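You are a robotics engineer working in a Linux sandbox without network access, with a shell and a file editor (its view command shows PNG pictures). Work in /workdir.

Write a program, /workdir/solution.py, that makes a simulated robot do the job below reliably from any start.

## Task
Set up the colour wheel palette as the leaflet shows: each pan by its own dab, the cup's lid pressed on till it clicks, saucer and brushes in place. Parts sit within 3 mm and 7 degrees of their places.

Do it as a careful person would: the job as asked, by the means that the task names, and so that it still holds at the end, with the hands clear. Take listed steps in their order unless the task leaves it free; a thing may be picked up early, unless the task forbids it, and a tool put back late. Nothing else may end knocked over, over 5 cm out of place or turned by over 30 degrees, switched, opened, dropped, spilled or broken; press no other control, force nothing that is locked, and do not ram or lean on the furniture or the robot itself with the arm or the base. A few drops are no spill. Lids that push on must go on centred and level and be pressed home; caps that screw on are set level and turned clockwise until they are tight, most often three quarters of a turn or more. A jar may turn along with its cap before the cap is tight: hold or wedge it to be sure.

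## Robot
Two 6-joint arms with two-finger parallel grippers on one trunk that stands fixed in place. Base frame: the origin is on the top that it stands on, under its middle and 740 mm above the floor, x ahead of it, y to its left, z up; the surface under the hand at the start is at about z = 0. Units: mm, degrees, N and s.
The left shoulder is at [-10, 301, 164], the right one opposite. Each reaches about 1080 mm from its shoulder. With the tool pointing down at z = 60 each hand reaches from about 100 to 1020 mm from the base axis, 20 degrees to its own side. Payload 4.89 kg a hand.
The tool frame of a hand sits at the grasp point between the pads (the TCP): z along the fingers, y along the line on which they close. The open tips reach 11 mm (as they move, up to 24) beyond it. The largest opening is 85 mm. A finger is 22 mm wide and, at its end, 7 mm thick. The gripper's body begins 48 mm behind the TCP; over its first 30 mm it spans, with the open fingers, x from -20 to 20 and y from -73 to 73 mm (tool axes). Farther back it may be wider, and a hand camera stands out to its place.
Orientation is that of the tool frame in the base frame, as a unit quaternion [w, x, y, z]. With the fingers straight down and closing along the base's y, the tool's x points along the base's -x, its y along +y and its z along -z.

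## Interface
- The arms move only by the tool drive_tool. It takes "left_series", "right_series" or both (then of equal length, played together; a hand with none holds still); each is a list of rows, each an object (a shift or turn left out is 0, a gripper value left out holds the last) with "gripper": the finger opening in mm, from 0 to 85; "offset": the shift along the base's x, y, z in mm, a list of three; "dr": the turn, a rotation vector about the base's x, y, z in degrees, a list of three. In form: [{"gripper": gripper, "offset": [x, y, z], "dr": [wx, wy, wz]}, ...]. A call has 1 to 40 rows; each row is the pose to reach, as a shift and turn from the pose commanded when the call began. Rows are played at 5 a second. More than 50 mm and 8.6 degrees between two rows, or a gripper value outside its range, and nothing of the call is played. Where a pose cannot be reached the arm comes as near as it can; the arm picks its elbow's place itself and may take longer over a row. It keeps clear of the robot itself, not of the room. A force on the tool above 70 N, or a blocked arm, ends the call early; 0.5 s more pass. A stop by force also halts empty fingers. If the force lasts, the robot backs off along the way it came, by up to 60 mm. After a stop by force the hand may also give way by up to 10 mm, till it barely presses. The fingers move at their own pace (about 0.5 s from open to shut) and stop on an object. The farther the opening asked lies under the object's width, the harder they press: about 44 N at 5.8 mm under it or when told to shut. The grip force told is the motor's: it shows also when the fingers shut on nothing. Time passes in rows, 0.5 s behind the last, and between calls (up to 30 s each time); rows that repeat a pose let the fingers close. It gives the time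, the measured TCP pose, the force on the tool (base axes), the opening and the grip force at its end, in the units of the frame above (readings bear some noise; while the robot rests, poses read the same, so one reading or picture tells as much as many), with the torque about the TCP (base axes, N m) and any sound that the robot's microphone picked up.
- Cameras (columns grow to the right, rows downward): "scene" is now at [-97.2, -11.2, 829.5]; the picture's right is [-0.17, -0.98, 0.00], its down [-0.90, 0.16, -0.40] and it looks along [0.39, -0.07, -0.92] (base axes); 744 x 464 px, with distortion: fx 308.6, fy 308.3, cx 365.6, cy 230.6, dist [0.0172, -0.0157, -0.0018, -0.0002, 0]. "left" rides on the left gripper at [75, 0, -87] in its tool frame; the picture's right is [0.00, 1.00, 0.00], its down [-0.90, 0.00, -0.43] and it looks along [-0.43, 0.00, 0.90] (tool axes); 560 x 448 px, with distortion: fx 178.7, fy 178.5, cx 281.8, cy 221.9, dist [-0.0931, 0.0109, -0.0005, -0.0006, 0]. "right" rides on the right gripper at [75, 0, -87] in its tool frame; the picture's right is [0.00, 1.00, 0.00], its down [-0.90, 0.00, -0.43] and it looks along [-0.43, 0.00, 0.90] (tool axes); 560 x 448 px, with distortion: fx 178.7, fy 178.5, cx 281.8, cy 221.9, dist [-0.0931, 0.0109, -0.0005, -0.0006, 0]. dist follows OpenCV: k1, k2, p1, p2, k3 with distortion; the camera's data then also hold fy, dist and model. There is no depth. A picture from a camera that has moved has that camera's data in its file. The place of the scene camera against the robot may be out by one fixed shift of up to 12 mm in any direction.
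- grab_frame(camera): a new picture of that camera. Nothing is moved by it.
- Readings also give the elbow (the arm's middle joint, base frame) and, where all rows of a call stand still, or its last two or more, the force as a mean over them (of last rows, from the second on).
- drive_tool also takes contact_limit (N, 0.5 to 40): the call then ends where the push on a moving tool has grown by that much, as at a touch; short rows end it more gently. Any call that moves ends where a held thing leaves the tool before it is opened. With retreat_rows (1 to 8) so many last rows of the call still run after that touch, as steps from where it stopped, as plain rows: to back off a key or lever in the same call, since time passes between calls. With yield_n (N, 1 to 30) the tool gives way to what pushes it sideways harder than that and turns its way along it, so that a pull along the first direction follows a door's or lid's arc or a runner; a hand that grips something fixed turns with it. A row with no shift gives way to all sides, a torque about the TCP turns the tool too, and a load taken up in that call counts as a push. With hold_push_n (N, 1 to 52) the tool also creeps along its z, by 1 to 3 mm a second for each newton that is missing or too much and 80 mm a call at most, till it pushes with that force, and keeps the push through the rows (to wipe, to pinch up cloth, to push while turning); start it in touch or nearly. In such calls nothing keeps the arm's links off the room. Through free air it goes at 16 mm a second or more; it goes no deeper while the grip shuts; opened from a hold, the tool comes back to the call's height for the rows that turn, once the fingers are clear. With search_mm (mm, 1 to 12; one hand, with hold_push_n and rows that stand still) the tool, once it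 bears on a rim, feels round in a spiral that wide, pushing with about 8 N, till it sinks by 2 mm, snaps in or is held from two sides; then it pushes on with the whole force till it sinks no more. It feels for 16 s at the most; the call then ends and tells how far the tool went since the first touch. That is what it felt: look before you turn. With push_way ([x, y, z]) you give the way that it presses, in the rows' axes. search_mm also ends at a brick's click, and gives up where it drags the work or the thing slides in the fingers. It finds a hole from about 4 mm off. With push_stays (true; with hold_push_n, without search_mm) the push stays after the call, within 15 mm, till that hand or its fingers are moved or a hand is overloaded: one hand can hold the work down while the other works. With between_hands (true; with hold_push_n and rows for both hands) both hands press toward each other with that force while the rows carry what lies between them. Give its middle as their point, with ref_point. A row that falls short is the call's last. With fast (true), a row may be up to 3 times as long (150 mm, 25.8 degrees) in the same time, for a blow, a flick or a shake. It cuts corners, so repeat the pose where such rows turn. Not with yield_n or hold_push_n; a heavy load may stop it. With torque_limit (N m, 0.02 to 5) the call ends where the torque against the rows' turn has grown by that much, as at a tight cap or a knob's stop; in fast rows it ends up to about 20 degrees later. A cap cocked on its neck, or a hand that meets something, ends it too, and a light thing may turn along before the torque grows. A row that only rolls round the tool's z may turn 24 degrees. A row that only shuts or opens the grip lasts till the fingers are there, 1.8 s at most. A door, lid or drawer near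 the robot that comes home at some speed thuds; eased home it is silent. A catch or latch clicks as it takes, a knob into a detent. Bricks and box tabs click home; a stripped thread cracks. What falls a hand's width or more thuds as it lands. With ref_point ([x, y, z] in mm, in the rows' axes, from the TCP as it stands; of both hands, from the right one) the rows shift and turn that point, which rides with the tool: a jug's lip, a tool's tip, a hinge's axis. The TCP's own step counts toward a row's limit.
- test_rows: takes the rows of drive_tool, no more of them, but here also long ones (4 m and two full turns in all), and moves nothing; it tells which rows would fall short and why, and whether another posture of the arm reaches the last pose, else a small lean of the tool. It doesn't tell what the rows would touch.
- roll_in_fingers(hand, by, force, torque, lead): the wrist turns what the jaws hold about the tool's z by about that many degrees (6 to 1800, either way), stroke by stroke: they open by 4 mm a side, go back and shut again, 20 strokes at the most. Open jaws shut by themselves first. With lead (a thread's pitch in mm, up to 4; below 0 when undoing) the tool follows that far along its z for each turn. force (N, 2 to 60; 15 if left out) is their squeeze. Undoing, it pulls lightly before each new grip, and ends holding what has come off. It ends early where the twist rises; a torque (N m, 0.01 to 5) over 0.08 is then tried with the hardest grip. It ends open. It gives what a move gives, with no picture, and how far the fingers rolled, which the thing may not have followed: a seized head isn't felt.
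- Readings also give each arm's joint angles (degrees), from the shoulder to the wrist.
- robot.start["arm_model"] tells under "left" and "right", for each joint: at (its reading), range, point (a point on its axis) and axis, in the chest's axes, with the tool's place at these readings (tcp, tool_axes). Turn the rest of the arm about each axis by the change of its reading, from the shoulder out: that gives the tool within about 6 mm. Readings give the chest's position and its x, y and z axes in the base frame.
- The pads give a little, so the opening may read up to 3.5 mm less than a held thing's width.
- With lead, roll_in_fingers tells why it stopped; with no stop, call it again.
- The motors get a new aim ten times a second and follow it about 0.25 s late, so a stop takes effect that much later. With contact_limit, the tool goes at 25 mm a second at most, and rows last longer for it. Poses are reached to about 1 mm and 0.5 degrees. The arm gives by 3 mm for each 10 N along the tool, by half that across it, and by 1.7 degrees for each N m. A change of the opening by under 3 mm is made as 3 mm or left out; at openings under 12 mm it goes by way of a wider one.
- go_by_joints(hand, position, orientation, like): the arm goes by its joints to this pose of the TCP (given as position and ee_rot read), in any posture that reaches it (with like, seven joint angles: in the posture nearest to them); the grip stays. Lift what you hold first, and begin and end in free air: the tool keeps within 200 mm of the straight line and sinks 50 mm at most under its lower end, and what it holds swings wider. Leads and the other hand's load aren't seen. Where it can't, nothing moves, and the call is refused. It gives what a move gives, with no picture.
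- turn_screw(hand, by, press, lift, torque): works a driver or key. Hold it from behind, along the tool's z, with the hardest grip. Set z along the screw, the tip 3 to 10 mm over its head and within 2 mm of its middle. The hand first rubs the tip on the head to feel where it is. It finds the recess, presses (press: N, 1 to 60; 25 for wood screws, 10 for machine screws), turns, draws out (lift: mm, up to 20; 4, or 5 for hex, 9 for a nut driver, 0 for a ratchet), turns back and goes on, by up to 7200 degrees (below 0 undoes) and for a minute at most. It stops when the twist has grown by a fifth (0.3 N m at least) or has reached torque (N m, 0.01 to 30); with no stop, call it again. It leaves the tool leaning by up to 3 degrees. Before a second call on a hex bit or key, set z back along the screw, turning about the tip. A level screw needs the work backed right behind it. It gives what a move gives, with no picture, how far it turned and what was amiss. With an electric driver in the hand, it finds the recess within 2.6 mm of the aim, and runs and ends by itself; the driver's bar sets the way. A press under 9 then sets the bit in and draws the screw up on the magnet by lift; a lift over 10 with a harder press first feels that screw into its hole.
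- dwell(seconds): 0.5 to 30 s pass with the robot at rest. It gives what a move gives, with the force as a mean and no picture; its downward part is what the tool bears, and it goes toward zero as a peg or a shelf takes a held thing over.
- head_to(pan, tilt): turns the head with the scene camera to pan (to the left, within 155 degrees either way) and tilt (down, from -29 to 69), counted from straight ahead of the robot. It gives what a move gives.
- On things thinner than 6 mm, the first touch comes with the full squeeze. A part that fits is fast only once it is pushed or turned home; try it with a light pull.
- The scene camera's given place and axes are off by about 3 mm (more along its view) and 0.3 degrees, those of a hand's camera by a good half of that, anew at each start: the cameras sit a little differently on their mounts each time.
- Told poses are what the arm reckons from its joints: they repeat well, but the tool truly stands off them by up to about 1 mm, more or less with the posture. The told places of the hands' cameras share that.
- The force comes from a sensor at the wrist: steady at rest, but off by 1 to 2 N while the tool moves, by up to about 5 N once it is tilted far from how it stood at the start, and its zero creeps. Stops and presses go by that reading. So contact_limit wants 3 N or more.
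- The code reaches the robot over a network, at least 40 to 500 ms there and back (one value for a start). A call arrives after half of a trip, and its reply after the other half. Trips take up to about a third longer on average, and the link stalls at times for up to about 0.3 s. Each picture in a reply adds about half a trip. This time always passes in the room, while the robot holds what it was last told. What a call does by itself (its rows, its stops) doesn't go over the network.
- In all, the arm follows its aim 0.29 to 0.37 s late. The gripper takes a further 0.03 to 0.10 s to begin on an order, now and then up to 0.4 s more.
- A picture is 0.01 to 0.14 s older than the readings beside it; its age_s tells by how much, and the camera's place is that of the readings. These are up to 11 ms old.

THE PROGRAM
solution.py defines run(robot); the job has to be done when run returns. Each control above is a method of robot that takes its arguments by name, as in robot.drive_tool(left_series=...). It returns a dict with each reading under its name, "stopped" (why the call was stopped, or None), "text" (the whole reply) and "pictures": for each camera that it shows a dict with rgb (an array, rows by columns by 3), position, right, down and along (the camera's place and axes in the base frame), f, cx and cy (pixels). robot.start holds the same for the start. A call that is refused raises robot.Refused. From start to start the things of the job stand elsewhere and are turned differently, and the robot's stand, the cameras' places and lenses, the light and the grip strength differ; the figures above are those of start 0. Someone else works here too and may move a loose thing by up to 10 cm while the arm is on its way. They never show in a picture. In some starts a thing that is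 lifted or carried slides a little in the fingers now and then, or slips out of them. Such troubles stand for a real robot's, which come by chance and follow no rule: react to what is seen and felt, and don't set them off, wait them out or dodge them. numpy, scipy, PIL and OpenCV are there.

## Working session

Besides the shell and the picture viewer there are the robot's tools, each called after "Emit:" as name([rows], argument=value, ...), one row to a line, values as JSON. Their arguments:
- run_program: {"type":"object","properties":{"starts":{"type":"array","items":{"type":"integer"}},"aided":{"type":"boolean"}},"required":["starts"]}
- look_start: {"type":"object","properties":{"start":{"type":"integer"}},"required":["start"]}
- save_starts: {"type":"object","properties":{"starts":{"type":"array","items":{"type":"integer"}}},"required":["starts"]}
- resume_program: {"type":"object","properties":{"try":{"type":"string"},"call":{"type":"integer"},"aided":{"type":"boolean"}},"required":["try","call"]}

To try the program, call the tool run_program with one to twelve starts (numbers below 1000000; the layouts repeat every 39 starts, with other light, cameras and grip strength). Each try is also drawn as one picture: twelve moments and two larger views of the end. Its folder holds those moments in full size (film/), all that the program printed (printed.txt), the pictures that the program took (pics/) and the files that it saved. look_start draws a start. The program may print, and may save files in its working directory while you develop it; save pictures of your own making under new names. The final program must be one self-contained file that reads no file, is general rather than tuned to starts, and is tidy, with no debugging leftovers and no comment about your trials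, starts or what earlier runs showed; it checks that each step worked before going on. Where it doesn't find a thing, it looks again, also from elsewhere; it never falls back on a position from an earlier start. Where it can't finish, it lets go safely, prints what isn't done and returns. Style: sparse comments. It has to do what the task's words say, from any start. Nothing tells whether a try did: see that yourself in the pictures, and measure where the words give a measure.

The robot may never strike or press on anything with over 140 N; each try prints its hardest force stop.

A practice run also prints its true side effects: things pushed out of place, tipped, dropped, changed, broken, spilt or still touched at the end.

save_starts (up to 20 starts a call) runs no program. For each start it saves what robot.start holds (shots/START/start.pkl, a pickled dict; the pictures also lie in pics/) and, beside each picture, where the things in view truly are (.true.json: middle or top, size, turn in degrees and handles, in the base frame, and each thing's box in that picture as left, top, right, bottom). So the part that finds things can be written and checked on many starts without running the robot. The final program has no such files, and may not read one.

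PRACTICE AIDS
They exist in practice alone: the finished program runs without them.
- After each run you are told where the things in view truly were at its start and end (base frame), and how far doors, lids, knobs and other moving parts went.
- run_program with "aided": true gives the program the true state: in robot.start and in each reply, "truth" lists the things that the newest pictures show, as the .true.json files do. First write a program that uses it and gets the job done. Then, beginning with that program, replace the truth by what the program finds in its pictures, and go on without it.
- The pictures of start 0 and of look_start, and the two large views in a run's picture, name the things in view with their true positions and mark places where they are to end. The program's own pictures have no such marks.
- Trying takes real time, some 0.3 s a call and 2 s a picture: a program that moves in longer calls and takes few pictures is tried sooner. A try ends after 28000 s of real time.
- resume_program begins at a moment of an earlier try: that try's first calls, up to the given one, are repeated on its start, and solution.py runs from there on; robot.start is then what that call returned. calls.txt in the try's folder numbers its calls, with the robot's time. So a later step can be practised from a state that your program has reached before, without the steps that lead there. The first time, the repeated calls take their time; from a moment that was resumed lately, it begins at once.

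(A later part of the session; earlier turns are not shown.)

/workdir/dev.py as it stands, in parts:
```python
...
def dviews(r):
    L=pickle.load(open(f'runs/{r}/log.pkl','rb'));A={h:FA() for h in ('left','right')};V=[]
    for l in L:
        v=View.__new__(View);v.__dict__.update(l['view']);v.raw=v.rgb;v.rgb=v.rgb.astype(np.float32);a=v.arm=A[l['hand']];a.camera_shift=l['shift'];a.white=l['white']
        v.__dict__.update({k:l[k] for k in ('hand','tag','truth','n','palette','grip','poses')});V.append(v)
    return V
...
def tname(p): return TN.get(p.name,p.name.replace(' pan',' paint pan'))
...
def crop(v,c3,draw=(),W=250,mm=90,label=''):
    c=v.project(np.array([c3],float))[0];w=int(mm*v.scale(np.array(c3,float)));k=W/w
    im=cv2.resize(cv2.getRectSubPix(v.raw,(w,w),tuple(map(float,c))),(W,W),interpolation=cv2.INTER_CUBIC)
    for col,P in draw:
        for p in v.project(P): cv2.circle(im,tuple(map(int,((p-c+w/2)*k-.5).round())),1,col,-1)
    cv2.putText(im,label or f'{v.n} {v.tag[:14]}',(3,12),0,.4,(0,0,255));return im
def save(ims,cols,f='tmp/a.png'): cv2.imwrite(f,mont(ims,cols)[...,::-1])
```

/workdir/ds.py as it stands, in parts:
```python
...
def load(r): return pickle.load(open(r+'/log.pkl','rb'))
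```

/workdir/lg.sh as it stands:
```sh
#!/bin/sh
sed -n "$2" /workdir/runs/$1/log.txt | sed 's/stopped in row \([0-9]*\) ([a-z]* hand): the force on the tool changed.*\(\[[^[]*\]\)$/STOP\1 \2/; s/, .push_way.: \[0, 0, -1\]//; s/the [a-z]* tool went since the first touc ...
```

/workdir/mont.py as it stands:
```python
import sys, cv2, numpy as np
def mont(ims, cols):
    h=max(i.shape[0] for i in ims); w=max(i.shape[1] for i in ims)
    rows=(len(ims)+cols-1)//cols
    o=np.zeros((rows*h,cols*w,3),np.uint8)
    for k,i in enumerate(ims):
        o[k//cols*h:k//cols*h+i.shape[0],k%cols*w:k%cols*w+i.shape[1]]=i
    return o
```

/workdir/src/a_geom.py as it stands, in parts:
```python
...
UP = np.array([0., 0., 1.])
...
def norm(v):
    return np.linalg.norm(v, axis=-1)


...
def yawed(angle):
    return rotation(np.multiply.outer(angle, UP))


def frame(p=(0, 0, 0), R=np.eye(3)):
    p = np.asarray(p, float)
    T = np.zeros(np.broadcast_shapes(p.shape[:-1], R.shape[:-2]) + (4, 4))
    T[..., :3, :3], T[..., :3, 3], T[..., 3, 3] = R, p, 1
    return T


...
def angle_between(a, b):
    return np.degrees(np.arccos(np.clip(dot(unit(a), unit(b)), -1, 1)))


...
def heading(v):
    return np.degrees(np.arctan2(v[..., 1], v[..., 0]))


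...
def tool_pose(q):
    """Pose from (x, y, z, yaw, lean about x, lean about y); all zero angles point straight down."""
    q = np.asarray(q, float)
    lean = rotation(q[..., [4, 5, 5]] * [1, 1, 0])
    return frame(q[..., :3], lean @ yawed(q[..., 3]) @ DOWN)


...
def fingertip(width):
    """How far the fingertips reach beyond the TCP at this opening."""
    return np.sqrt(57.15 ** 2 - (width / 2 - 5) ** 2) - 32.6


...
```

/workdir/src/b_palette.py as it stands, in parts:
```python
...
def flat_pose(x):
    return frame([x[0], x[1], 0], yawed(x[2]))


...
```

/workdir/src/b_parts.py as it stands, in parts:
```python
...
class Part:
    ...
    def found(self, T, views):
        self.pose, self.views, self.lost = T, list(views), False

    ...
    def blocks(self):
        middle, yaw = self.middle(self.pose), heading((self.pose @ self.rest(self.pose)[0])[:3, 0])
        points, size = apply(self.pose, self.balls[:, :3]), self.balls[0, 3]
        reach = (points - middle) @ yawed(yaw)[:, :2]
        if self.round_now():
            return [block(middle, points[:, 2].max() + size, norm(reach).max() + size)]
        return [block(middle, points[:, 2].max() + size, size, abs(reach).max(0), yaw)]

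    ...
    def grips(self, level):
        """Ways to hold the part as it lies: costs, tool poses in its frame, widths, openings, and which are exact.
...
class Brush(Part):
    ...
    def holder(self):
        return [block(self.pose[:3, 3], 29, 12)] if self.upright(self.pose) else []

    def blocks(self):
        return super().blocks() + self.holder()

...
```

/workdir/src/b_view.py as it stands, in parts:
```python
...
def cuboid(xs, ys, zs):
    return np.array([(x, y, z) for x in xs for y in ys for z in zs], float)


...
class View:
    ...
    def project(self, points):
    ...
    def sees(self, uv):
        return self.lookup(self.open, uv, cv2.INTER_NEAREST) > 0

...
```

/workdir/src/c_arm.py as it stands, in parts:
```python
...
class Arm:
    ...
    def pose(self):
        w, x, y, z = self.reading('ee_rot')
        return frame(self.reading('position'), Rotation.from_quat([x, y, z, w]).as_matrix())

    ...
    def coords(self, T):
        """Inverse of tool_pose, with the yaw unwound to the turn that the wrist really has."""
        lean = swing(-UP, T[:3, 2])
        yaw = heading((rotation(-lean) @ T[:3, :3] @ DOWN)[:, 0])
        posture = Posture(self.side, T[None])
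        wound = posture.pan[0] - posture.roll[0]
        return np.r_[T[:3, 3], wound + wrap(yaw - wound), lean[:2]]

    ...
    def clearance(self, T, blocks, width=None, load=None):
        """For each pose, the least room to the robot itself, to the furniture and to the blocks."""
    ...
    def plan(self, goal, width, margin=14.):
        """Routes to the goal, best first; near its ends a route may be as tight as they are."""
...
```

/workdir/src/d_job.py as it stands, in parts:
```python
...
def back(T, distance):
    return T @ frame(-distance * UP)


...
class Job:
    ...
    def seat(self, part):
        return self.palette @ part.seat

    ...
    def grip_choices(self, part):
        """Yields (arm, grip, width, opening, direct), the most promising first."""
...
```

```bash
cd /workdir; ./lg.sh 017_start19 '1,32p;104,118p' 210; sed -n 62,74p runs/017_start19/calls.txt | cut -c1-400
```

```text
  46.8 survey [244.6 -26.6   3.6] [array([-0.7,  1.5, -2.6]), array([0.9, 0.5, 0. ])] lost []
  60.9   obs [ 165.4 -279.1   10.5] t90 err [-0.6 -0.1 -0.5] y-1 truetilt 90 b [32. 46. 27.] c 1.08
  65.1 reach #43 red pan right [ 173.4 -279.8   29.3   -4.9    3.4   39.9] slant 130 34.0 False
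  65.1   obs [ 164.9 -279.3   10.5] t90 err [-1.1 -0.3 -0.5] y-1 truetilt 90 b [44. 49.] c 0.99
  66.3    #46 {'contact_limit': 6} z 29.9 F [0.2, -1.9, -0.3] o 46.0
  70.5   picked 34.0 19.1 [-12.5   0.5  14.3]
  74.9    #51 {'contact_limit': 4} z 29.3 F [-0.3, -2.2, 1.8] o 34.0  row 18 :  []
  80.4    #53 {'contact_limit': 15} z 55.0 F [-0.5, -1.7, 0.8] o 41.2
  82.4   aside done
  84.5   obs [ 492.9 -413.9   27.2] t89 err [ 2.9  3.1 16.2] y-1 truetilt 90 b [52.] c 0.96
  86.8 reach #59 red pan right [ 483.6 -414.7   45.6  -64.6   -5.3  -30.5] slant 70 34.0 False
  86.8   obs [ 488.8 -414.5   18.6] t180 err [-1.2  2.5  7.6] y-1 truetilt 90 b [53. 34.] c 0.72
  90.9 reach #63 red pan right [ 494.5 -424.3   34.4  -59.7   56.2   32.8] slant 115 34.0 False
  90.9   obs [ 488.4 -414.6   12.9] t180 err [-1.6  2.4  1.9] y-1 truetilt 90 b [61. 10. 27.] c 0.88
  92.3 reach #67 red pan right [ 494.1 -424.4   28.8  -59.8   56.2   32.7] slant 115 34.0 False
  92.3   obs [ 489.3 -416.2   10.5] t90 err [-0.7  0.8 -0.5] y-1 truetilt 90 b [52. 53. 80. 77.] c 0.84
  92.3    #69 {} z 36.5 F [-1.9, -2.4, -1.1] o 46.0  row 7 : the force on the tool passed its limit at 86 N (the readings are from after the stop) []
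  94.8    #70 {} z 42.5 F [-1.2, -3.3, -0.4] o 46.0  row 4 : the force on the tool passed its limit at 85 N (the readings are from after the stop) []
  96.1    #71 {'contact_limit': 6} z 44.2 F [-0.6, -3.8, 0.1] o 46.0  row 1 :  []
  96.9 !! pick red pan the fingers met something
  96.9    #72 {'contact_limit': 15} z 49.8 F [-1.0, -3.5, -0.8] o 46.0  row 3 : the arm was blocked (hand on something outside) []
 102.6   obs [ 489.4 -416.1   10.5] t90 err [-0.6  0.9 -0.5] y-1 truetilt 90 b [40. 22. 39. 40. 39.] c 1.0
 104.8 reach #78 red pan right [ 487.8 -413.3   32.6  -59.9  -13.    -7.5] slant 75 34.0 False
 104.8   obs [ 489.3 -416.1   10.5] t90 err [-0.7  0.9 -0.5] y-1 truetilt 90 b [50. 53.] c 1.11
 106.0    #81 {'contact_limit': 6} z 32.7 F [0.4, 0.1, -0.5] o 46.0
 110.2   picked 34.0 19.8 [-4.7  0.2 24.5]
 113.0    #86 {'contact_limit': 4} z 24.1 F [-0.5, -2.6, 2.3] o 34.0  row 17 :  []
 118.2    #88 {'contact_limit': 15} z 42.4 F [-0.9, -2.5, 0.6] o 41.2
 119.9   aside done
 122.3   obs [ 488.9 -419.1    7.5] t0 err [-3.1 -1.1 -0.5] y0 truetilt 0 b [89.] c 1.24
 124.8 reach #94 red pan right [ 488.9 -419.1   31.   -59.9   -0.     0. ] slant 0 34.0 True
 124.8   obs [ 490.7 -418.1    8.4] t0 err [-1.3 -0.1  0.4] y-0 truetilt 0 b [85. 69.] c 1.17
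 350.0   obs [ 362.  -382.5   76.1] t0 err [-0.  -0.5  0.1] y0 truetilt 0 b [66. 64. 60. 65.] c 0.9
 352.9    #281 {'contact_limit': 6} z 104.0 F [-0.1, -0.4, 0.5] o 23.9
 359.5   picked 12.0 33.8 [-0.8  0.4 98. ]
 362.9    #285 {} z 309.4 F [-0.1, -0.4, 0.1] o 4.0 DROPPED []
 366.0 !! insert wash brush stopped on the way: DROPPED
 386.6 survey [246.  -25.4   3.6] [array([-0.7,  1.5, -2.6]), array([0.9, 0.5, 0. ])] lost ['wash brush']
 391.5   SEATED wash brush [-0.5  0.3 -0. ] 0 0.64 0.96 [366.1  13.3  79. ] t0 err [ 0.1 -1.7  0. ] y0 truetilt 0
 422.0 survey [244.7 -23.4   3.8] [array([-0.7,  1.5, -2.6]), array([0.9, 0.5, 0. ])] lost ['wash brush']
 446.4 survey [245.4 -26.3   3.6] [array([-0.7,  1.5, -2.6]), array([0.9, 0.5, 0. ])] lost ['wash brush']
 468.9 survey [245.4 -26.3   3.6] [array([-0.7,  1.5, -2.6]), array([0.9, 0.5, 0. ])] lost ['wash brush']
 468.9 !! search wash brush not found
 478.6   SEATED red pan [ 0.3 -0.4 -0. ] 0 0.79 1.19 [304.5  13.4  17. ] t0 err [-0.5  0.4  0. ] y-0 truetilt 0
 478.6   ?seat orange pan [-1.2 -1.5  0. ] 0 0.67 -2.86 [276.5  38.   17. ] t0 err [ 105.5 -187.     6. ] y-20 truetilt 21
 478.6   ?seat orange pan [-1.4 -2.2  0. ] 1 0.67 -2.38 [276.5  38.   17. ] t0 err [ 105.5 -187.     6. ] y-20 truetilt 21
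 478.6   ?seat orange pan [-1.6 -2.3  0. ] 2 0.58 -2.66 [276.5  38.   17. ] t0 err [ 105.5 -187.     6. ] y-20 truetilt 21
62 90.9 s drive_tool
63 91.0 s test_rows
64 91.0 s grab_frame
65 91.5 s test_rows
66 92.3 s drive_tool
67 92.4 s test_rows
68 92.5 s grab_frame
69 94.8 s drive_tool
70 96.1 s drive_tool
71 96.9 s drive_tool
72 99.3 s drive_tool
73 99.4 s test_rows
74 102.6 s drive_tool
```

```bash
cd /workdir; ./lg.sh 017_start19 '84,104p' 170; echo ----; ./lg.sh 017_start7 '1,200p' 170 | grep -v "SEATED\|?seat" | head -90
```

```text
 305.0   obs [ 361.7 -443.4   75.7] t0 err [-1.3  0.6 -0.3] y0 truetilt 0 b [75. 64. 76.] c 1.1
 307.9 reach #239 quill brush right [ 361.7 -443.5  103.8 -198.3    0.1   -0. ] slant 0 12.0 True
 307.9   obs [ 362.5 -443.8   75.9] t0 err [-0.5  0.2 -0.1] y0 truetilt 0 b [83. 80.] c 1.01
 309.4 reach #243 quill brush right [ 362.4 -443.8  103.9 -188.9   -0.1   -0.1] slant 0 12.0 True
 309.4   obs [ 362.6 -444.    76.1] t0 err [-0.4  0.   0.1] y0 truetilt 0 b [83. 81. 76.] c 0.95
 310.6 reach #247 quill brush right [ 362.4 -443.9  104.2 -195.1   -0.1   -0.2] slant 0 12.0 True
 310.6   obs [ 362.6 -444.    76.3] t0 err [-0.4 -0.   0.3] y0 truetilt 0 b [82. 80. 78. 78.] c 1.07
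 311.6    #250 {'contact_limit': 6} z 104.9 F [0.4, -0.1, -0.4] o 23.9
 318.8   picked 11.2 22.5 [-0.2  0.2 98.7]
 324.5   in hand [-0.2  0.2 98.7] [371.  -50.4 128.1] t0 err [-0.  -0.4  0.1] y0 truetilt 0 pal [244.4 -26.    3.7]
 325.7    #258 {'contact_limit': 4} z 108.0 F [0.1, -0.4, 1.0] o 11.2  row 25 :  []
 331.2   home [ 0.6 -0.2  0.3]
 332.4    #260 {'contact_limit': 15} z 192.7 F [0.0, -0.2, -0.3] o 18.1
 336.4   SEATED quill brush [-0.2 -0.1 -0. ] 0 0.78 1.1 [369.8 -51.6  79. ] t0 err [-0.2  0.4 -0. ] y0 truetilt 0
 344.8   obs [ 361.6 -382.1   75.8] t0 err [-0.4 -0.1 -0.2] y0 truetilt 0 b [70. nan 61.] c 1.02
 347.7 reach #269 wash brush right [ 361.6 -382.   103.9  107.9   -0.1   -0. ] slant 0 12.0 True
 347.7   obs [ 362.1 -382.7   75.9] t0 err [ 0.1 -0.7 -0.1] y0 truetilt 0 b [64. 65.] c 0.88
 348.8 reach #273 wash brush right [ 362.1 -382.6  104.   101.3   -0.1   -0. ] slant 0 12.0 True
 348.8   obs [ 362.  -382.7   76. ] t0 err [-0.  -0.7  0. ] y0 truetilt 0 b [63. 64. 59.] c 0.88
 350.0 reach #277 wash brush right [ 362.  -382.6  104.1   98.3   -0.2    0. ] slant 0 12.0 True
 350.0   obs [ 362.  -382.5   76.1] t0 err [-0.  -0.5  0.1] y0 truetilt 0 b [66. 64. 60. 65.] c 0.9
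----
  47.5 survey [302.1 -31.1 -90. ] [array([-2.2,  2. ,  3.1]), array([-0.3,  0.4,  0.5])] lost []
  61.1   obs [ 217.  -251.    14.7] t0 err [0.  1.  0.7] y0 truetilt 0 b [67. 80. 81.] c 0.93
  64.6 reach #43 red pan right [ 217.  -249.3   37.3  -88.8   -8.    -0.2] slant 8 34.0 True
  64.6   obs [ 216.6 -251.    13.7] t0 err [-0.4  1.  -0.3] y1 truetilt 0 b [76. 86.] c 1.1
  65.7    #46 {'contact_limit': 6} z 36.4 F [-0.5, -0.3, 0.6] o 46.1
  70.2   picked 33.9 19.4 [ 2.8 -0.5 30.7]
  75.0   in hand [ 1.6 -0.1 30.9] [339.5 -91.8  45.4] t2 err [ 0.5  0.2 -0.6] y0 truetilt 0 pal [301.9 -31.3 -90. ]
  76.3    #54 {'contact_limit': 4} z 39.8 F [-0.1, -0.3, 0.2] o 33.9  row 11 :  []
  79.0   home [ 0.3 -0.4  0.1]
  80.3    #56 {'contact_limit': 15} z 67.1 F [-0.6, -0.2, -0.7] o 41.2
  91.9   obs [206.6 335.6  15.6] t0 err [-0.4  0.6  1.6] y-0 truetilt 0 b [71. 82. 91.] c 1.2
 103.4 reach #67 blue pan left [210.3 335.4  39.6 178.    0.6  16. ] slant 16 22.0 True
 103.4   obs [206.8 335.6  15.1] t0 err [-0.2  0.6  1.1] y-0 truetilt 0 b [91. 88.] c 1.13
 104.6    #70 {'contact_limit': 6} z 39.7 F [0.9, 0.2, 1.1] o 34.5
 109.0   picked 22.0 19.3 [ 5.2 -0.2 32.3]
 111.0    #74 {} z 117.4 F [3.4, 2.8, -0.9] o 17.1 DROPPED []
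 117.1 !! insert blue pan stopped on the way: DROPPED
 141.1 survey [300.2 -31.  -90. ] [array([-2.2,  2. ,  3.1]), array([-0.3,  0.4,  0.5])] lost []
 149.4   obs [170.9 255.8  13.1] t16 err [-0.1  0.8  1.1] y0 truetilt 13 b [81. 67. 86.] c 1.22
 153.1 reach #98 blue pan left [170.  252.6  37.4 -27.6  14.3  10.6] slant 30 22.0 True
 153.1   obs [170.6 255.8  12.3] t15 err [-0.4  0.8  0.3] y0 truetilt 13 b [89. 83.] c 1.21
 154.2    #101 {'contact_limit': 6} z 36.5 F [0.5, -0.2, 1.1] o 34.5
 159.4   picked 22.0 19.2 [-10.7   0.4  30.5]
 162.4   in hand [-11.2   1.6  30.9] [237.8 -65.5  44. ] t0 err [-1.2  1.5  3. ] y-1 truetilt 3 pal [301.3 -30.7 -90.1]
 163.7    #109 {'contact_limit': 4} z 48.0 F [0.2, 0.3, 1.1] o 22.0  row 7 :  []
 165.6    #110 {'contact_limit': 7} z 44.5 F [0.5, -0.2, 2.6] o 22.0  row 7 :  []
 167.4   home [-0.1  0.2  3.1]
 168.8    #112 {'contact_limit': 15} z 68.7 F [1.1, -0.1, 0.9] o 29.3
 179.0   obs [ 167.3 -333.3   10.7] t90 err [-0.7  0.7 -0.3] y-0 truetilt 90 b [32. 49. 44.] c 1.21
 180.8    TEST right hand would fall short: row 30 (row 30: the arm would meet the robot's body; short by 11.0 mm and 1.0 degrees; no clear posture reaches the last pose 
 180.8    TEST right hand would fall short: row 30 (row 30: the arm would meet the robot's body; short by 4.0 mm and 0.0 degrees; no clear posture reaches the last pose f
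 180.8    TEST right hand would fall short: row 30 (row 30: the arm would meet the robot's body; short by 4.0 mm and 2.0 degrees; no clear posture reaches the last pose f
 180.8    TEST right hand would fall short: row 30 (row 30: the arm would meet the robot's body; short by 3.0 mm and 0.0 degrees; no clear posture reaches the last pose f
 180.8    TEST right hand would fall short: row 30 (row 30: the arm would meet the robot's body; short by 12.0 mm and 0.0 degrees; no clear posture reaches the last pose 
 180.8    TEST right hand would fall short: row 30 (row 30: the arm would meet the robot's body; short by 9.0 mm and 1.0 degrees; no clear posture reaches the last pose f
 180.8    TEST right hand would fall short: row 30 (row 30: the arm would meet the robot's body; short by 4.0 mm and 0.0 degrees; no clear posture reaches the last pose f
 180.8    TEST right hand would fall short: row 30 (row 30: the arm would meet the robot's body; short by 4.0 mm and 2.0 degrees; no clear posture reaches the last pose f
 180.8    TEST right hand would fall short: row 30 (row 30: the arm would meet the robot's body; short by 3.0 mm and 0.0 degrees; no clear posture reaches the last pose f
 180.8    TEST right hand would fall short: row 30 (row 30: the arm would meet the robot's body; short by 5.0 mm and 0.0 degrees; no clear posture reaches the last pose f
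 180.8    TEST right hand would fall short: row 30 (row 30: the arm would meet the robot's body; short by 9.0 mm and 1.0 degrees; no clear posture reaches the last pose f
 180.8    TEST right hand would fall short: row 30 (row 30: the arm would meet the robot's body; short by 4.0 mm and 0.0 degrees; no clear posture reaches the last pose f
 180.8    TEST right hand would fall short: row 30 (row 30: the arm would meet the robot's body; short by 4.0 mm and 2.0 degrees; no clear posture reaches the last pose f
 180.8    TEST right hand would fall short: row 30 (row 30: the arm would meet the robot's body; short by 3.0 mm and 0.0 degrees; no clear posture reaches the last pose f
 180.8    TEST right hand would fall short: row 30 (row 30: the arm would meet the robot's body; short by 12.0 mm and 0.0 degrees; no clear posture reaches the last pose 
 187.6 reach #138 teal pan right [ 164.3 -321.9   25.6  104.7  -58.   -15.2] slant 76 16.0 False
 187.6   obs [ 167.4 -333.4   10.5] t90 err [-0.6  0.6 -0.5] y-0 truetilt 90 b [40. 35.] c 0.98
 188.9    #141 {'contact_limit': 6} z 26.8 F [-3.3, 1.3, 2.7] o 36.5
 193.6   picked 15.9 15.4 [-7.8 -7.5 20.4]
 193.6    TEST right hand would fall short: row 17, 18, 19, 20, 21, 22, 23 (row 17: the arm would meet the robot's body; short by 8.0 mm and 6.0 degrees; another posture 
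 203.6    #148 {'contact_limit': 4} z 26.7 F [-1.2, -2.6, 2.8] o 15.9  row 18 :  []
 209.4    #150 {'contact_limit': 15} z 43.6 F [-1.4, -2.8, 1.8] o 23.2
 211.5   aside done
 216.2   obs [ 491.3 -423.6   22. ] t87 err [ 2.3 -4.6 11. ] y-1 truetilt 90 b [50.] c 0.76
 218.1 reach #156 teal pan right [ 489.2 -422.    40.3 -150.8   -5.    -6.5] slant 90 34.0 False
 218.1   obs [ 489.4 -418.3   10.9] t90 err [ 0.4  0.7 -0.1] y0 truetilt 90 b [34. 77.] c 1.23
 219.9 reach #160 teal pan right [ 490.3 -417.7   32.1 -149.9   -2.6    4.3] slant 85 34.0 False
 219.9   obs [ 489.2 -417.9   10.5] t90 err [ 0.2  1.1 -0.5] y-0 truetilt 90 b [43. 52. 44.] c 1.24
 222.2    #164 {'contact_limit': 6} z 31.8 F [0.3, -0.1, 0.9] o 46.1
 226.9   picked 33.9 18.8 [-7.6 -0.  22.2]
 230.1    #169 {'contact_limit': 4} z 20.3 F [-1.8, -2.5, -1.0] o 33.9  row 18 :  []
 235.6    #171 {'contact_limit': 15} z 32.3 F [-2.2, -2.1, -2.4] o 41.2
 237.5   aside done
 241.7   obs [ 488.9 -422.7    7.5] t0 err [-0.1 -0.7 -0.5] y-1 truetilt 0 b [82.] c 1.05
 251.4 reach #178 teal pan right [ 488.9 -422.7   31.    59.4   -0.    -0. ] slant 0 34.0 True
 251.4 !! observe teal pan it is not where it was
 251.4    #180 {'contact_limit': 15} z 95.2 F [-0.5, -0.5, -0.3] o 46.1
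 273.8 survey [301.8 -30.6 -90. ] [array([-2.2,  2. ,  3.1]), array([-0.3,  0.4,  0.5])] lost [] 
      saucer [ 381.5 -223.2   15.1] t0 err [-10.5  -3.2   0.1] y0 truetilt 0
 282.5   obs [ 460.3 -379.7    8.1] t0 err [0.3 0.3 0.1] y-1 truetilt 0 b [83. 87. 86.] c 1.08
 287.3 reach #203 teal pan right [ 460.4 -379.7   31.6   59.2    0.     0.1] slant 0 34.0 True
 287.3   obs [ 460.6 -379.5    8.4] t0 err [0.6 0.5 0.4] y-0 truetilt 0 b [84. 84.] c 1.17
 288.4    #206 {'contact_limit': 6} z 31.6 F [-0.5, -1.1, 0.3] o 46.1
 292.9   picked 33.9 18.1 [ 0.4 -0.2 31.2]
 297.5   in hand [ 0.4 -0.1 31.2] [229.5 -30.2  45.3] t1 err [-0.5  0.8  0.3] y-1 truetilt 0 pal [302.2 -30.9 -90. ]
 298.8    #214 {'contact_limit': 4} z 40.8 F [-0.4, -0.7, 1.3] o 33.9  row 11 :  []
 301.4   home [ 0.2 -0.4  0.6]
 302.8    #216 {'contact_limit': 15} z 68.4 F [-0.2, -0.5, 0.2] o 41.2
 309.2   obs [ 360.6 -394.5   76.1] t0 err [-0.4  1.5  0.1] y0 truetilt 0 b [81. nan 78.] c 1.05
 312.1 reach #224 quill brush right [ 360.6 -394.6  104.1  -31.1    0.3    0.1] slant 0 12.0 True
 312.1   obs [ 360.8 -395.3   76. ] t0 err [-0.2  0.7 -0. ] y0 truetilt 0 b [78. 69.] c 1.04
 313.3 reach #228 quill brush right [ 360.8 -395.3  104.   -29.1    0.1    0.1] slant 0 12.0 True
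 313.3   obs [ 360.6 -394.9   76. ] t0 err [-0.4  1.1  0. ] y0 truetilt 0 b [80. 67. 74.] c 1.07
 314.5 reach #232 quill brush right [ 360.8 -395.   104.1  -24.7    0.3    0.2] slant 0 12.0 True
 314.5   obs [ 360.7 -394.9   76. ] t1 err [-0.3  1.1  0. ] y0 truetilt 0 b [79. 69. 73. 77.] c 1.07
 316.2    #235 {'contact_limit': 6} z 104.6 F [-0.2, -0.8, 0.4] o 24.1
 323.9   picked 11.3 24.3 [-0.  -0.  98.7]
 325.5    #239 {} z 278.6 F [-0.7, -0.7, -0.2] o 4.1 DROPPED []
 328.8 !! insert quill brush stopped on the way: DROPPED
 349.5 survey [302.2 -30.6 -90.1] [array([-2.2,  2. ,  3.1]), array([-0.3,  0.4,  0.5])] lost []
 355.7   obs [ 360.4 -394.8   75.9] t0 err [ 0.4  0.2 -0.1] y0 truetilt 0 b [80. nan 82.] c 1.07
```

```bash
cd /workdir; cat > t_hist.py <<'E'
import sys,pickle,numpy as np
L=pickle.load(open(f'runs/{sys.argv[1]}/log.pkl','rb'));last={}
thr=float(sys.argv[2]) if len(sys.argv)>2 else 2.5
for l in L:
    for n,u in l['truth'].items():
        c=np.array(u.get('centre',u.get('top',[0,0,0])),float)
        if n in last and np.linalg.norm(c-last[n][0])>thr: print(l['n'],l['tag'],'|',n,last[n][0],'->',c,'tilt',u.get('tilt'))
        if n not in last or np.linalg.norm(c-last[n][0])>thr: last[n]=(c,l['n'])
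E
python3 t_hist.py 017_start7 | head -50
```

```text
52 insert red pan | red paint pan [ 217. -252.   14.] -> [339. -92.  46.] tilt 0
57 confirm red pan | red paint pan [339. -92.  46.] -> [338. -94.  17.] tilt 0
78 overlook  | blue paint pan [207. 335.  14.] -> [171. 255.  12.] tilt 13
107 insert blue pan | blue paint pan [171. 255.  12.] -> [239. -67.  41.] tilt 3
113 confirm blue pan | blue paint pan [239. -67.  41.] -> [240. -68.  17.] tilt 0
153 look_across teal pan | teal paint pan [ 168. -334.   11.] -> [ 489. -419.   11.] tilt 90
153 look_across teal pan | brown paint pan [ 216. -419.   14.] -> [ 204. -425.   14.] tilt 0
153 look_across teal pan | yellow paint pan [ 308. -246.   14.] -> [ 304. -248.   14.] tilt 0
153 look_across teal pan | purple paint pan [ 240. -316.   14.] -> [ 232. -320.   14.] tilt 0
153 look_across teal pan | beige paint pan [ 287. -388.   14.] -> [ 275. -394.   14.] tilt 0
174 look_across teal pan | teal paint pan [ 489. -419.   11.] -> [ 489. -422.    8.] tilt 0
179 pick teal pan | teal paint pan [ 489. -422.    8.] -> [ 460. -380.    8.] tilt 0
212 insert teal pan | teal paint pan [ 460. -380.    8.] -> [230. -31.  45.] tilt 0
217 confirm teal pan | teal paint pan [230. -31.  45.] -> [230. -32.  17.] tilt 0
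280 insert quill brush | quill brush [ 362. -394.   76.] -> [ 269. -154.  128.] tilt 0
285 confirm quill brush | quill brush [ 269. -154.  128.] -> [ 269. -155.   79.] tilt 0
311 overlook  | wash brush [ 362. -332.   76.] -> [ 340. -193.   70.] tilt 0
349 insert wash brush | wash brush [ 340. -193.   70.] -> [ 334. -154.  124.] tilt 0
354 confirm wash brush | wash brush [ 334. -154.  124.] -> [ 335. -155.   79.] tilt 0
377 look_across yellow pan | glazed saucer [ 392. -220.   15.] -> [ 382. -223.   15.] tilt 0
```

```bash
cd /workdir; cat t_feas2.py | head -50; ls shots/13 shots/13/pics; python3 -c "
import json;d=json.load(open('shots/13/pics/'+sorted(__import__('os').listdir('shots/13/pics'))[-1]));print(str(d)[:1500])"; ./lg.sh 017_start13 '1,40p' 200 | grep -v SEATED | head -30
```

```text
exec(open('t_feas.py').read().split('out=[]')[0])
for s,n in [(8,'brown'),(9,'brown'),(10,'teal'),(27,'brown'),(29,'brown'),(32,'teal'),(35,'brown'),(11,'beige'),(20,'beige'),(8,'beige'),(12,'purple'),(16,'beige'),(18,'purple'),(30,'purple'),(34,'purple')]:
    n+=' paint pan'
    T=truth(s);j=J();j.y0=T['colour wheel palette']['centre'][1];t=T[n]
    B=[]
    for m,u in T.items():
        if m==n: continue
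        if 'pan' in m: B.append(block(u['centre'],u['foot_top_z'][1],0,(17,11),u['yaw']))
        elif 'brush' in m: B+=[block(u['centre'],148,8),block(u['centre'],34,12)]
    c=np.array(t['centre']);arm=j.arms[1];P=frame(c-[0,0,8],yawed(t['yaw']))
    print(s,n,c,t['yaw'],'radial dir',round(heading(c-[60,-420,0])),[ (round(norm(c[:2]-u['centre'][:2]))) for m,u in T.items() if 'brush' in m])
    for rolls,mis in (([0],[0]),([-20,-10,10,20],[0]),([0],[-20,-10,10,20])):
        R=[]
        for lean in range(-40,66,5):
            for turn in (0,90,180,270):
                for roll in rolls:
                  for m in mis:
                    w=22 if turn%180==0 else 34
                    G=P@grip(turn+m,lean,w-2,4,roll)
                    cl=arm.clearance(np.array([G@frame([0,0,-d]) for d in (0,20,45)]),B,w+10+abs(m)/2)
                    R.append((round(cl.min(),1),lean,turn,roll,m,cl.round().tolist()))
        print('   ',max(R))
shots/13:
pics
start.pkl

shots/13/pics:
000_left.json
000_left.png
000_left.true.json
000_right.json
000_right.png
000_right.true.json
000_scene.json
000_scene.png
000_scene.true.json
{'time_s': 0.0, 'things': [{'name': 'colour wheel palette', 'centre': [309.0, -22.0, 18.0], 'size': [311.0, 220.0, 36.0], 'yaw': -95.0, 'tilt': 0, 'foot_top_z': [0.0, 36.0], 'box': [306, 192, 430, 271]}, {'name': 'orange paint pan', 'centre': [187.0, 299.0, 14.0], 'size': [34.0, 22.0, 16.0], 'yaw': -69.0, 'tilt': 0, 'foot_top_z': [6.0, 22.0], 'box': [226, 274, 243, 289]}, {'name': 'black paint pan', 'centre': [221.0, 213.0, 14.0], 'size': [34.0, 22.0, 16.0], 'yaw': 13.0, 'tilt': 0, 'foot_top_z': [6.0, 22.0], 'box': [266, 258, 279, 275]}, {'name': 'green paint pan', 'centre': [298.0, 367.0, 14.0], 'size': [34.0, 22.0, 16.0], 'yaw': 112.0, 'tilt': 0, 'foot_top_z':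 [6.0, 22.0], 'box': [204, 233, 221, 247]}, {'name': 'pink paint pan', 'centre': [290.0, 282.0, 14.0], 'size': [34.0, 22.0, 16.0], 'yaw': 0.0, 'tilt': 0, 'foot_top_z': [6.0, 22.0], 'box': [241, 235, 252, 249]}, {'name': 'grey paint pan', 'centre': [294.0, 184.0, 14.0], 'size': [34.0, 22.0, 16.0], 'yaw': -19.0, 'tilt': 0, 'foot_top_z': [6.0, 22.0], 'box': [279, 231, 293, 246]}, {'name': 'red paint pan', 'centre': [234.0, -246.0, 14.0], 'size': [34.0, 22.0, 16.0], 'yaw': -139.0, 'tilt': 0, 'foot_top_z': [6.0, 22.0], 'box': [452, 244, 469, 260]}, {'name': 'teal paint pan', 'centre': [233.0, -308.0, 14.0], 'size': [34.0, 22.0, 16.0], 'yaw': -10.0, 'tilt': 0, 'foot_top_z': [6.0, 22.0], 'box': [480, 244, 489, 258]}, {'name': 'brown paint pan', 'centre': [226.0, -398.0, 14.0], 'size': [34.0, 22.0, 16.0], 'yaw': 130.0, 'tilt':
  67.5 survey [307.7 -33.5 -95. ] [array([ 2.3, -0.3,  1.2]), array([-0.6,  1.5, -5.6])] lost []
  83.1   obs [ 233.6 -246.2   15.4] t0 err [-0.4 -0.2  1.4] y-0 truetilt 0 b [79. 84. 89.] c 1.17
  89.1 reach #52 red pan right [ 235.  -244.9   38.7   40.9   -5.3    6. ] slant 8 22.0 True
  89.1   obs [ 233.8 -245.1   13.2] t0 err [-0.2  0.9 -0.8] y0 truetilt 0 b [76. 75.] c 1.21
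  91.3    #55 {'contact_limit': 6} z 36.8 F [-0.4, 0.8, -1.2] o 34.4
  97.5   picked 22.0 17.3 [-2.5  0.  31.6]
 101.8   in hand [-2.4  0.1 31.8] [337.9 -98.4  45.1] t2 err [-1.1  0.6 -0.9] y-0 truetilt 1 pal [307.1 -33.4 -95. ]
 104.3    #63 {'contact_limit': 4} z 45.1 F [-0.8, -0.3, -0.8] o 22.0  row 8 :  []
 106.7    #64 {'contact_limit': 7} z 40.4 F [-1.1, 0.2, 0.3] o 22.0  row 6 :  []
 109.1   home [ 0.5  0.3 -0.5]
 110.8    #66 {'contact_limit': 15} z 68.2 F [-0.1, 0.1, -1.2] o 29.1
 122.5 !! pick blue pan no grip can be reached
 122.5 !! pick blue pan no grip can be reached
 122.5 !! pick blue pan no grip can be reached
 122.5 !! pick blue pan no grip can be reached
 122.5 !! pick blue pan no grip can be reached
 122.5 !! pick blue pan no grip can be reached
 131.8   obs [ 232.8 -307.9   15.3] t0 err [-0.2  0.1  1.3] y0 truetilt 0 b [81. 82. 85.] c 1.25
 136.5 reach #77 teal pan right [ 233.4 -304.5   38.4  -99.9  -15.8    2.7] slant 16 34.0 True
 136.5   obs [ 233.1 -308.    14.3] t0 err [0.1 0.  0.3] y0 truetilt 0 b [80. 79.] c 1.08
 138.8    #80 {'contact_limit': 6} z 37.4 F [-1.3, 0.8, -1.3] o 46.4
 144.7   picked 34.0 17.3 [ 5.5  0.  30.7]
 148.8   in hand [ 6.4 -0.1 30.9] [235.2 -27.   44.3] t2 err [ 0.2  0.  -0.7] y-0 truetilt 1 pal [308.1 -33.7 -95.1]
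 151.1    #88 {'contact_limit': 4} z 45.3 F [-1.5, 0.2, -2.1] o 34.0  row 7 :  []
 153.4    #89 {'contact_limit': 7} z 40.8 F [-1.3, 0.4, -0.9] o 34.0  row 6 :  []
 155.7   home [-0.1  0.9  0.4]
 158.0    #91 {'contact_limit': 15} z 66.8 F [-1.1, 0.1, -2.3] o 41.2
 166.6   obs [ 361.6 -393.3   75.9] t0 err [-0.4  0.7 -0.1] y0 truetilt 0 b [80. nan 77.] c 1.07
 171.0 reach #99 quill brush right [ 361.7 -393.4  103.9   33.2    0.1    0.1] slant 0 12.0 True
 171.0   obs [ 361.5 -393.7   75.8] t0 err [-0.5  0.3 -0.2] y0 truetilt 0 b [80. 70.] c 1.01
```

```bash
cd /workdir; nproc; cat > t_f3.py <<'E'
from dev import *
import json
from multiprocessing import Pool
def truth(s):
    T={}
    for c in ('scene','left','right'):
        for u in json.load(open(f'shots/{s}/pics/000_{c}.true.json'))['things']: T[u['name']]=u
    return T
class Rb:
    class Refused(Exception): pass
    def test_rows(s,**k): return {'text':''}
def setpose(job,arm,T):
    job.state[arm.name+'_position']=T[:3,3].tolist();q=Rotation.from_matrix(T[:3,:3]).as_quat();job.state[arm.name+'_ee_rot']=[q[3],*q[:3]]
def mkjob(s):
    r=Rb();r.start=pickle.load(open(f'shots/{s}/start.pkl','rb'));job=Job(r);T=truth(s);u=T['colour wheel palette']
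    c=np.array(u['centre'])+12*yawed(u['yaw'])[:,0];job.palette=flat_pose([c[0],c[1],u['yaw']]);job.middle_y=c[1];job.surveys=1
    for p in job.parts:
        u=T.get(tname(p))
        if u: p.found(frame(np.array(u['centre'])-UP*p.size[2]/2,yawed(u['yaw'])),[])
    def park(arm): setpose(job,arm,tool_pose([370,job.middle_y+arm.side*400,220,90*arm.side,0,0]))
    job.park=park
    for a in job.arms: park(a)
    return job,T
def one(s):
    job,T=mkjob(s);out=[]
    for p in job.parts:
        if p.pose is None: out.append(f'{p.name}?');continue
        try:
            for n,(arm,g,w,o,d) in enumerate(job.grip_choices(p)):
                goal=p.pose@g
                if arm.plan(back(goal,p.above),o):
                    room=min(arm.clearance(back(goal,k),job.blocks(p,False),o)[0] for k in (0,p.above));sl=angle_between(g[:3,2],-UP)
                    if not d or room<4 or sl>25 or n: out.append(f'{p.name} {p.pose[:2,3].round()} y{heading(p.pose[:3,0]):.0f} t{T[tname(p)]["tilt"]} n{n} {arm.name} d{d} room{room:.1f} sl{sl:.0f}')
                    break
        except Trouble as e: out.append(f'!!!! {p.name} {p.pose[:2,3].round()} y{heading(p.pose[:3,0]):.0f} t{T[tname(p)]["tilt"]}')
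        if isinstance(p,Brush): job.holders+=p.holder()
        p.pose=job.seat(p);p.done=True
    return s,out
if __name__=='__main__':
    with Pool(4) as P:
        for s,out in P.imap(one,[int(a) for a in sys.argv[1:]] or range(39)):
            print(s,' | '.join(out),flush=True)
E
time OMP_NUM_THREADS=1 python3 t_f3.py
```

```text
2
0 teal pan [ 171. -291.] y-107 t19 n0 right dTrue room2.3 sl16 | brown pan [ 187. -422.] y-23 t0 n0 right dTrue room2.4 sl25 | lid? | saucer?
1 brown pan [ 184. -418.] y-80 t0 n0 right dTrue room4.2 sl30 | lid? | saucer?
2 blue pan [177. 299.] y53 t0 n0 left dTrue room6.5 sl35 | teal pan [ 217. -420.] y-12 t0 n0 right dTrue room2.7 sl16 | lid? | saucer?
3 lid? | saucer?
4 red pan [ 244. -346.] y-102 t0 n0 right dTrue room2.1 sl16 | blue pan [221. 339.] y97 t14 n0 left dTrue room3.0 sl16 | lid? | saucer?
5 purple pan [ 316. -343.] y-36 t0 n0 right dTrue room2.5 sl5 | lid? | saucer?
6 lid? | saucer?
7 green pan [292. 401.] y-124 t14 n0 left dTrue room3.3 sl16 | lid? | saucer?
8 red pan [ 217. -311.] y-19 t0 n0 right dTrue room2.9 sl16 | purple pan [ 268. -371.] y-9 t0 n0 right dTrue room3.3 sl8 | beige pan [ 282. -474.] y44 t0 n0 right dTrue room1.7 sl8 | teal pan [ 198. -370.] y-12 t0 n0 right dTrue room6.6 sl35 | brown pan [ 173. -469.] y50 t0 n0 right dFalse room9.1 sl30 | lid? | saucer?
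9 brown pan [ 185. -405.] y53 t0 n0 right dFalse room7.0 sl30 | lid? | saucer?
10 teal pan [ 172. -350.] y-100 t17 n0 right dFalse room1.6 sl60 | lid? | saucer?
11 purple pan [ 301. -405.] y-144 t0 n0 right dTrue room2.8 sl8 | lid? | saucer?
12 purple pan [ 305. -414.] y-8 t0 n0 right dTrue room2.8 sl16 | lid? | saucer?
13 blue pan? | lid?
14 blue pan [206. 312.] y16 t0 n0 left dTrue room2.9 sl16 | teal pan [ 186. -322.] y1 t0 n0 right dTrue room2.6 sl16 | brown pan [ 228. -414.] y-156 t0 n0 right dTrue room2.7 sl16 | lid? | saucer?
15 red pan [ 239. -394.] y135 t0 n0 right dTrue room2.9 sl16 | purple pan [ 303. -442.] y3 t0 n0 right dTrue room4.0 sl16 | lid? | saucer?
16 beige pan [ 319. -475.] y148 t0 n0 right dTrue room4.0 sl35 | teal pan [ 217. -420.] y-12 t0 n0 right dTrue room2.7 sl16 | lid? | saucer?
17 brown pan? | lid?
18 purple pan [ 335. -326.] y83 t0 n0 right dTrue room2.1 sl8 | brown pan? | lid?
19 red pan [ 166. -279.] y86 t90 n0 right dTrue room1.7 sl16 | teal pan [ 197. -382.] y-24 t0 n0 right dTrue room7.0 sl35 | lid? | saucer?
20 beige pan [ 279. -419.] y-74 t0 n0 right dFalse room1.6 sl60 | teal pan [ 188. -281.] y-175 t0 n0 right dTrue room1.8 sl16 | lid? | saucer?
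21 purple pan [ 297. -421.] y-154 t0 n0 right dTrue room3.2 sl8 | lid? | saucer?
22 teal pan [ 206. -351.] y-103 t0 n0 right dTrue room2.5 sl16 | lid? | saucer?
23 blue pan [195. 349.] y-71 t0 n0 left dTrue room12.6 sl30 | purple pan [ 315. -313.] y146 t0 n0 right dTrue room3.3 sl8 | beige pan [ 321. -428.] y52 t18 n0 right dTrue room3.9 sl0 | teal pan? | brown pan?
24 blue pan [186. 385.] y-39 t14 n0 left dTrue room5.5 sl30 | lid? | saucer?
25 brown pan [ 234. -413.] y-59 t0 n0 right dTrue room4.0 sl16 | lid? | saucer?
26 blue pan [181. 378.] y-122 t0 n0 left dTrue room6.4 sl30 | lid? | saucer?
27 brown pan [ 179. -421.] y-150 t19 n0 right dFalse room6.6 sl30 | lid? | saucer?
28 beige pan [ 329. -418.] y95 t0 n0 right dFalse room1.6 sl50 | lid? | saucer?
29 purple pan [ 324. -308.] y75 t0 n0 right dTrue room2.7 sl8 | brown pan [ 181. -435.] y-72 t13 n0 right dFalse room9.5 sl30 | lid? | saucer?
30 red pan [ 171. -349.] y58 t13 n0 right dTrue room5.9 sl30 | purple pan [ 305. -414.] y-159 t0 n0 right dTrue room2.1 sl0 | brown pan [ 173. -487.] y67 t15 n0 right dTrue room11.3 sl30 | lid? | saucer?
31 green pan [291. 397.] y-103 t13 n0 left dTrue room2.9 sl16 | brown pan? | lid?
32 purple pan [ 299. -391.] y48 t0 n0 right dTrue room2.0 sl8 | beige pan [ 318. -466.] y15 t0 n0 right dTrue room5.5 sl30 | green pan [265. 352.] y128 t16 n0 left dTrue room3.1 sl16 | teal pan [ 176. -375.] y150 t16 n0 right dFalse room4.7 sl30 | brown pan [ 228. -470.] y36 t0 n0 right dTrue room6.9 sl30 | lid? | saucer?
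33 blue pan [180. 293.] y121 t0 n0 left dTrue room2.8 sl16 | purple pan [ 311. -418.] y23 t0 n0 right dTrue room3.6 sl0 | teal pan [ 217. -420.] y-12 t0 n0 right dTrue room2.7 sl16 | lid? | saucer?
34 purple pan [ 312. -325.] y-83 t0 n0 right dTrue room1.6 sl0 | lid? | saucer?
35 brown pan [ 179. -437.] y-139 t12 n0 right dFalse room1.6 sl28 | lid? | saucer?
36 blue pan [216. 396.] y30 t14 n0 left dTrue room8.6 sl30 | brown pan [ 210. -375.] y-17 t0 n0 right dTrue room1.6 sl16 | lid? | saucer?
37 green pan [207. 363.] y-11 t28 n0 left dTrue room2.9 sl16 | lid? | saucer?
38 orange pan [214. 287.] y-97 t0 n0 left dTrue room3.4 sl16 | beige pan [ 234. -433.] y-157 t16 n0 right dTrue room1.8 sl16 | lid? | saucer?
real	0m28.169s
user	0m53.762s
sys	0m0.751s
```

```bash
cd /workdir; cat > t1.py <<'E'
from dev import *
V=dviews('017_start13')
u=V[-1].truth['blue paint pan'];print(u)
print(V[-1].poses['blue pan'])
for n,u in V[-1].truth.items():
    if u['centre'][1]>100: print(n,u['centre'],u['yaw'],u['tilt'],u['size'])
c=np.array(V[-1].truth['blue paint pan']['centre'])
ims=[crop(v,c,W=330,mm=220) for v in V if v.hand=='left' and v.sees(v.project(c[None]))[0]][:6]
save(ims,3)
E
python3 t1.py
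```

```text
{'name': 'blue paint pan', 'centre': [188.0, 397.0, 11.0], 'size': [34.0, 22.0, 16.0], 'yaw': -154.0, 'tilt': 23, 'foot_top_z': [0.0, 23.0]}
[[  0.9   -0.4   -0.18 187.74]
 [  0.44   0.82   0.37 395.03]
 [ -0.    -0.41   0.91   2.77]
 [  0.     0.     0.     1.  ]]
orange paint pan [187.0, 299.0, 14.0] -69.0 0 [34.0, 22.0, 16.0]
black paint pan [221.0, 213.0, 14.0] 13.0 0 [34.0, 22.0, 16.0]
green paint pan [298.0, 367.0, 14.0] 112.0 0 [34.0, 22.0, 16.0]
pink paint pan [290.0, 282.0, 14.0] 0.0 0 [34.0, 22.0, 16.0]
grey paint pan [294.0, 184.0, 14.0] -19.0 0 [34.0, 22.0, 16.0]
water cup [366.0, 215.0, 28.0] -89.0 0 [48.0, 48.0, 44.0]
blue paint pan [188.0, 397.0, 11.0] -154.0 23 [34.0, 22.0, 16.0]
splash lid [388.0, 398.0, 10.0] -146.0 8 [54.0, 52.0, 12.0]
```

View /workdir/tmp/a.png

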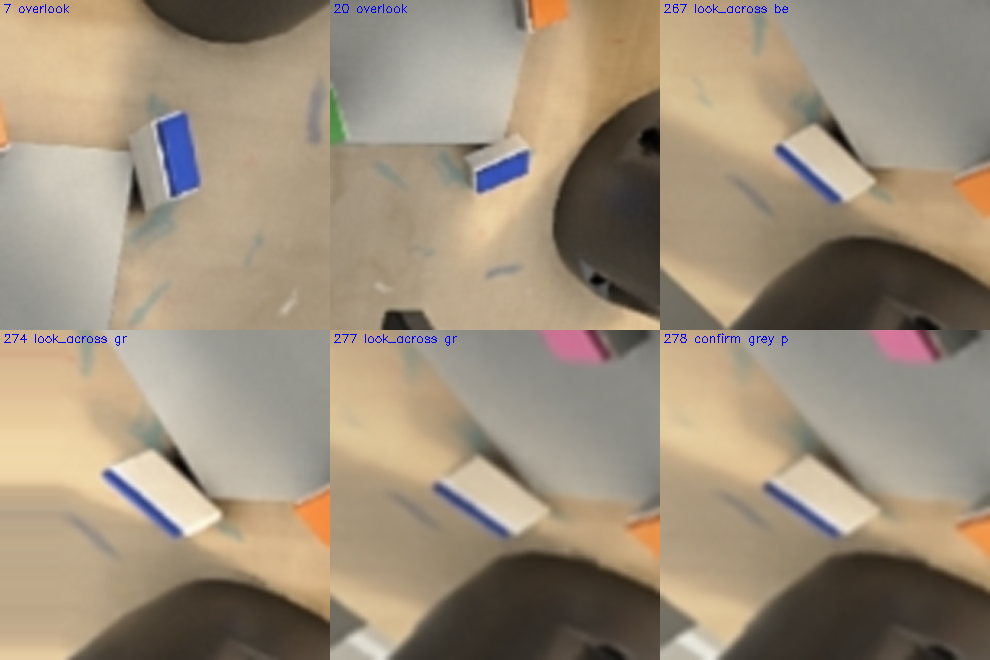

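```bash
cd /workdir; cat > t2.py <<'E'
from t_f3 import *
V=dviews('017_start13');job,T=mkjob(13);p=next(p for p in job.parts if p.name=='blue pan');p.found(V[-1].poses['blue pan'],[])
for q in job.parts[:3]: q.pose=job.seat(q)
arm=job.arms[0]
for lev in (0,1,2):
    cost,g,w,o,ex=p.grips(lev);tools=p.pose@g;B=job.blocks(p,False)
    room=np.array([min(arm.clearance(back(t,d),B,oo)[0] for d in (0,p.above)) for t,oo in zip(tools[::3],o[::3])])
    k=room.argmax();print(lev,len(g),room[k],arm.coords(tools[3*k]),w[3*k])
    tips=[(t[2,:3]@cuboid((-11, 11), (-oo / 2 - 3, oo / 2 + 3), [fingertip(ww - 2)]).T).min()+t[2,3] for t,oo,ww in zip(tools[::3],o[::3],w[::3])]
    print(' n room>1.5',(room>1.5).sum(),'lowest of those',np.sort(np.array(tips)[room>1.5])[-5:])
E
python3 t2.py
```

```text
0 60 -78.21769311061361 [185.43 408.31  31.94  22.43 -28.18   4.72] 22.0
 n room>1.5 0 lowest of those []
1 252 -10.356265258789062 [188.05 394.47  29.19 -64.2   36.93  17.94] 34.0
 n room>1.5 0 lowest of those []
2 6804 -3.326708984375 [196.89 395.44  34.03 -60.95  25.3   35.81] 34.0
 n room>1.5 0 lowest of those []
```

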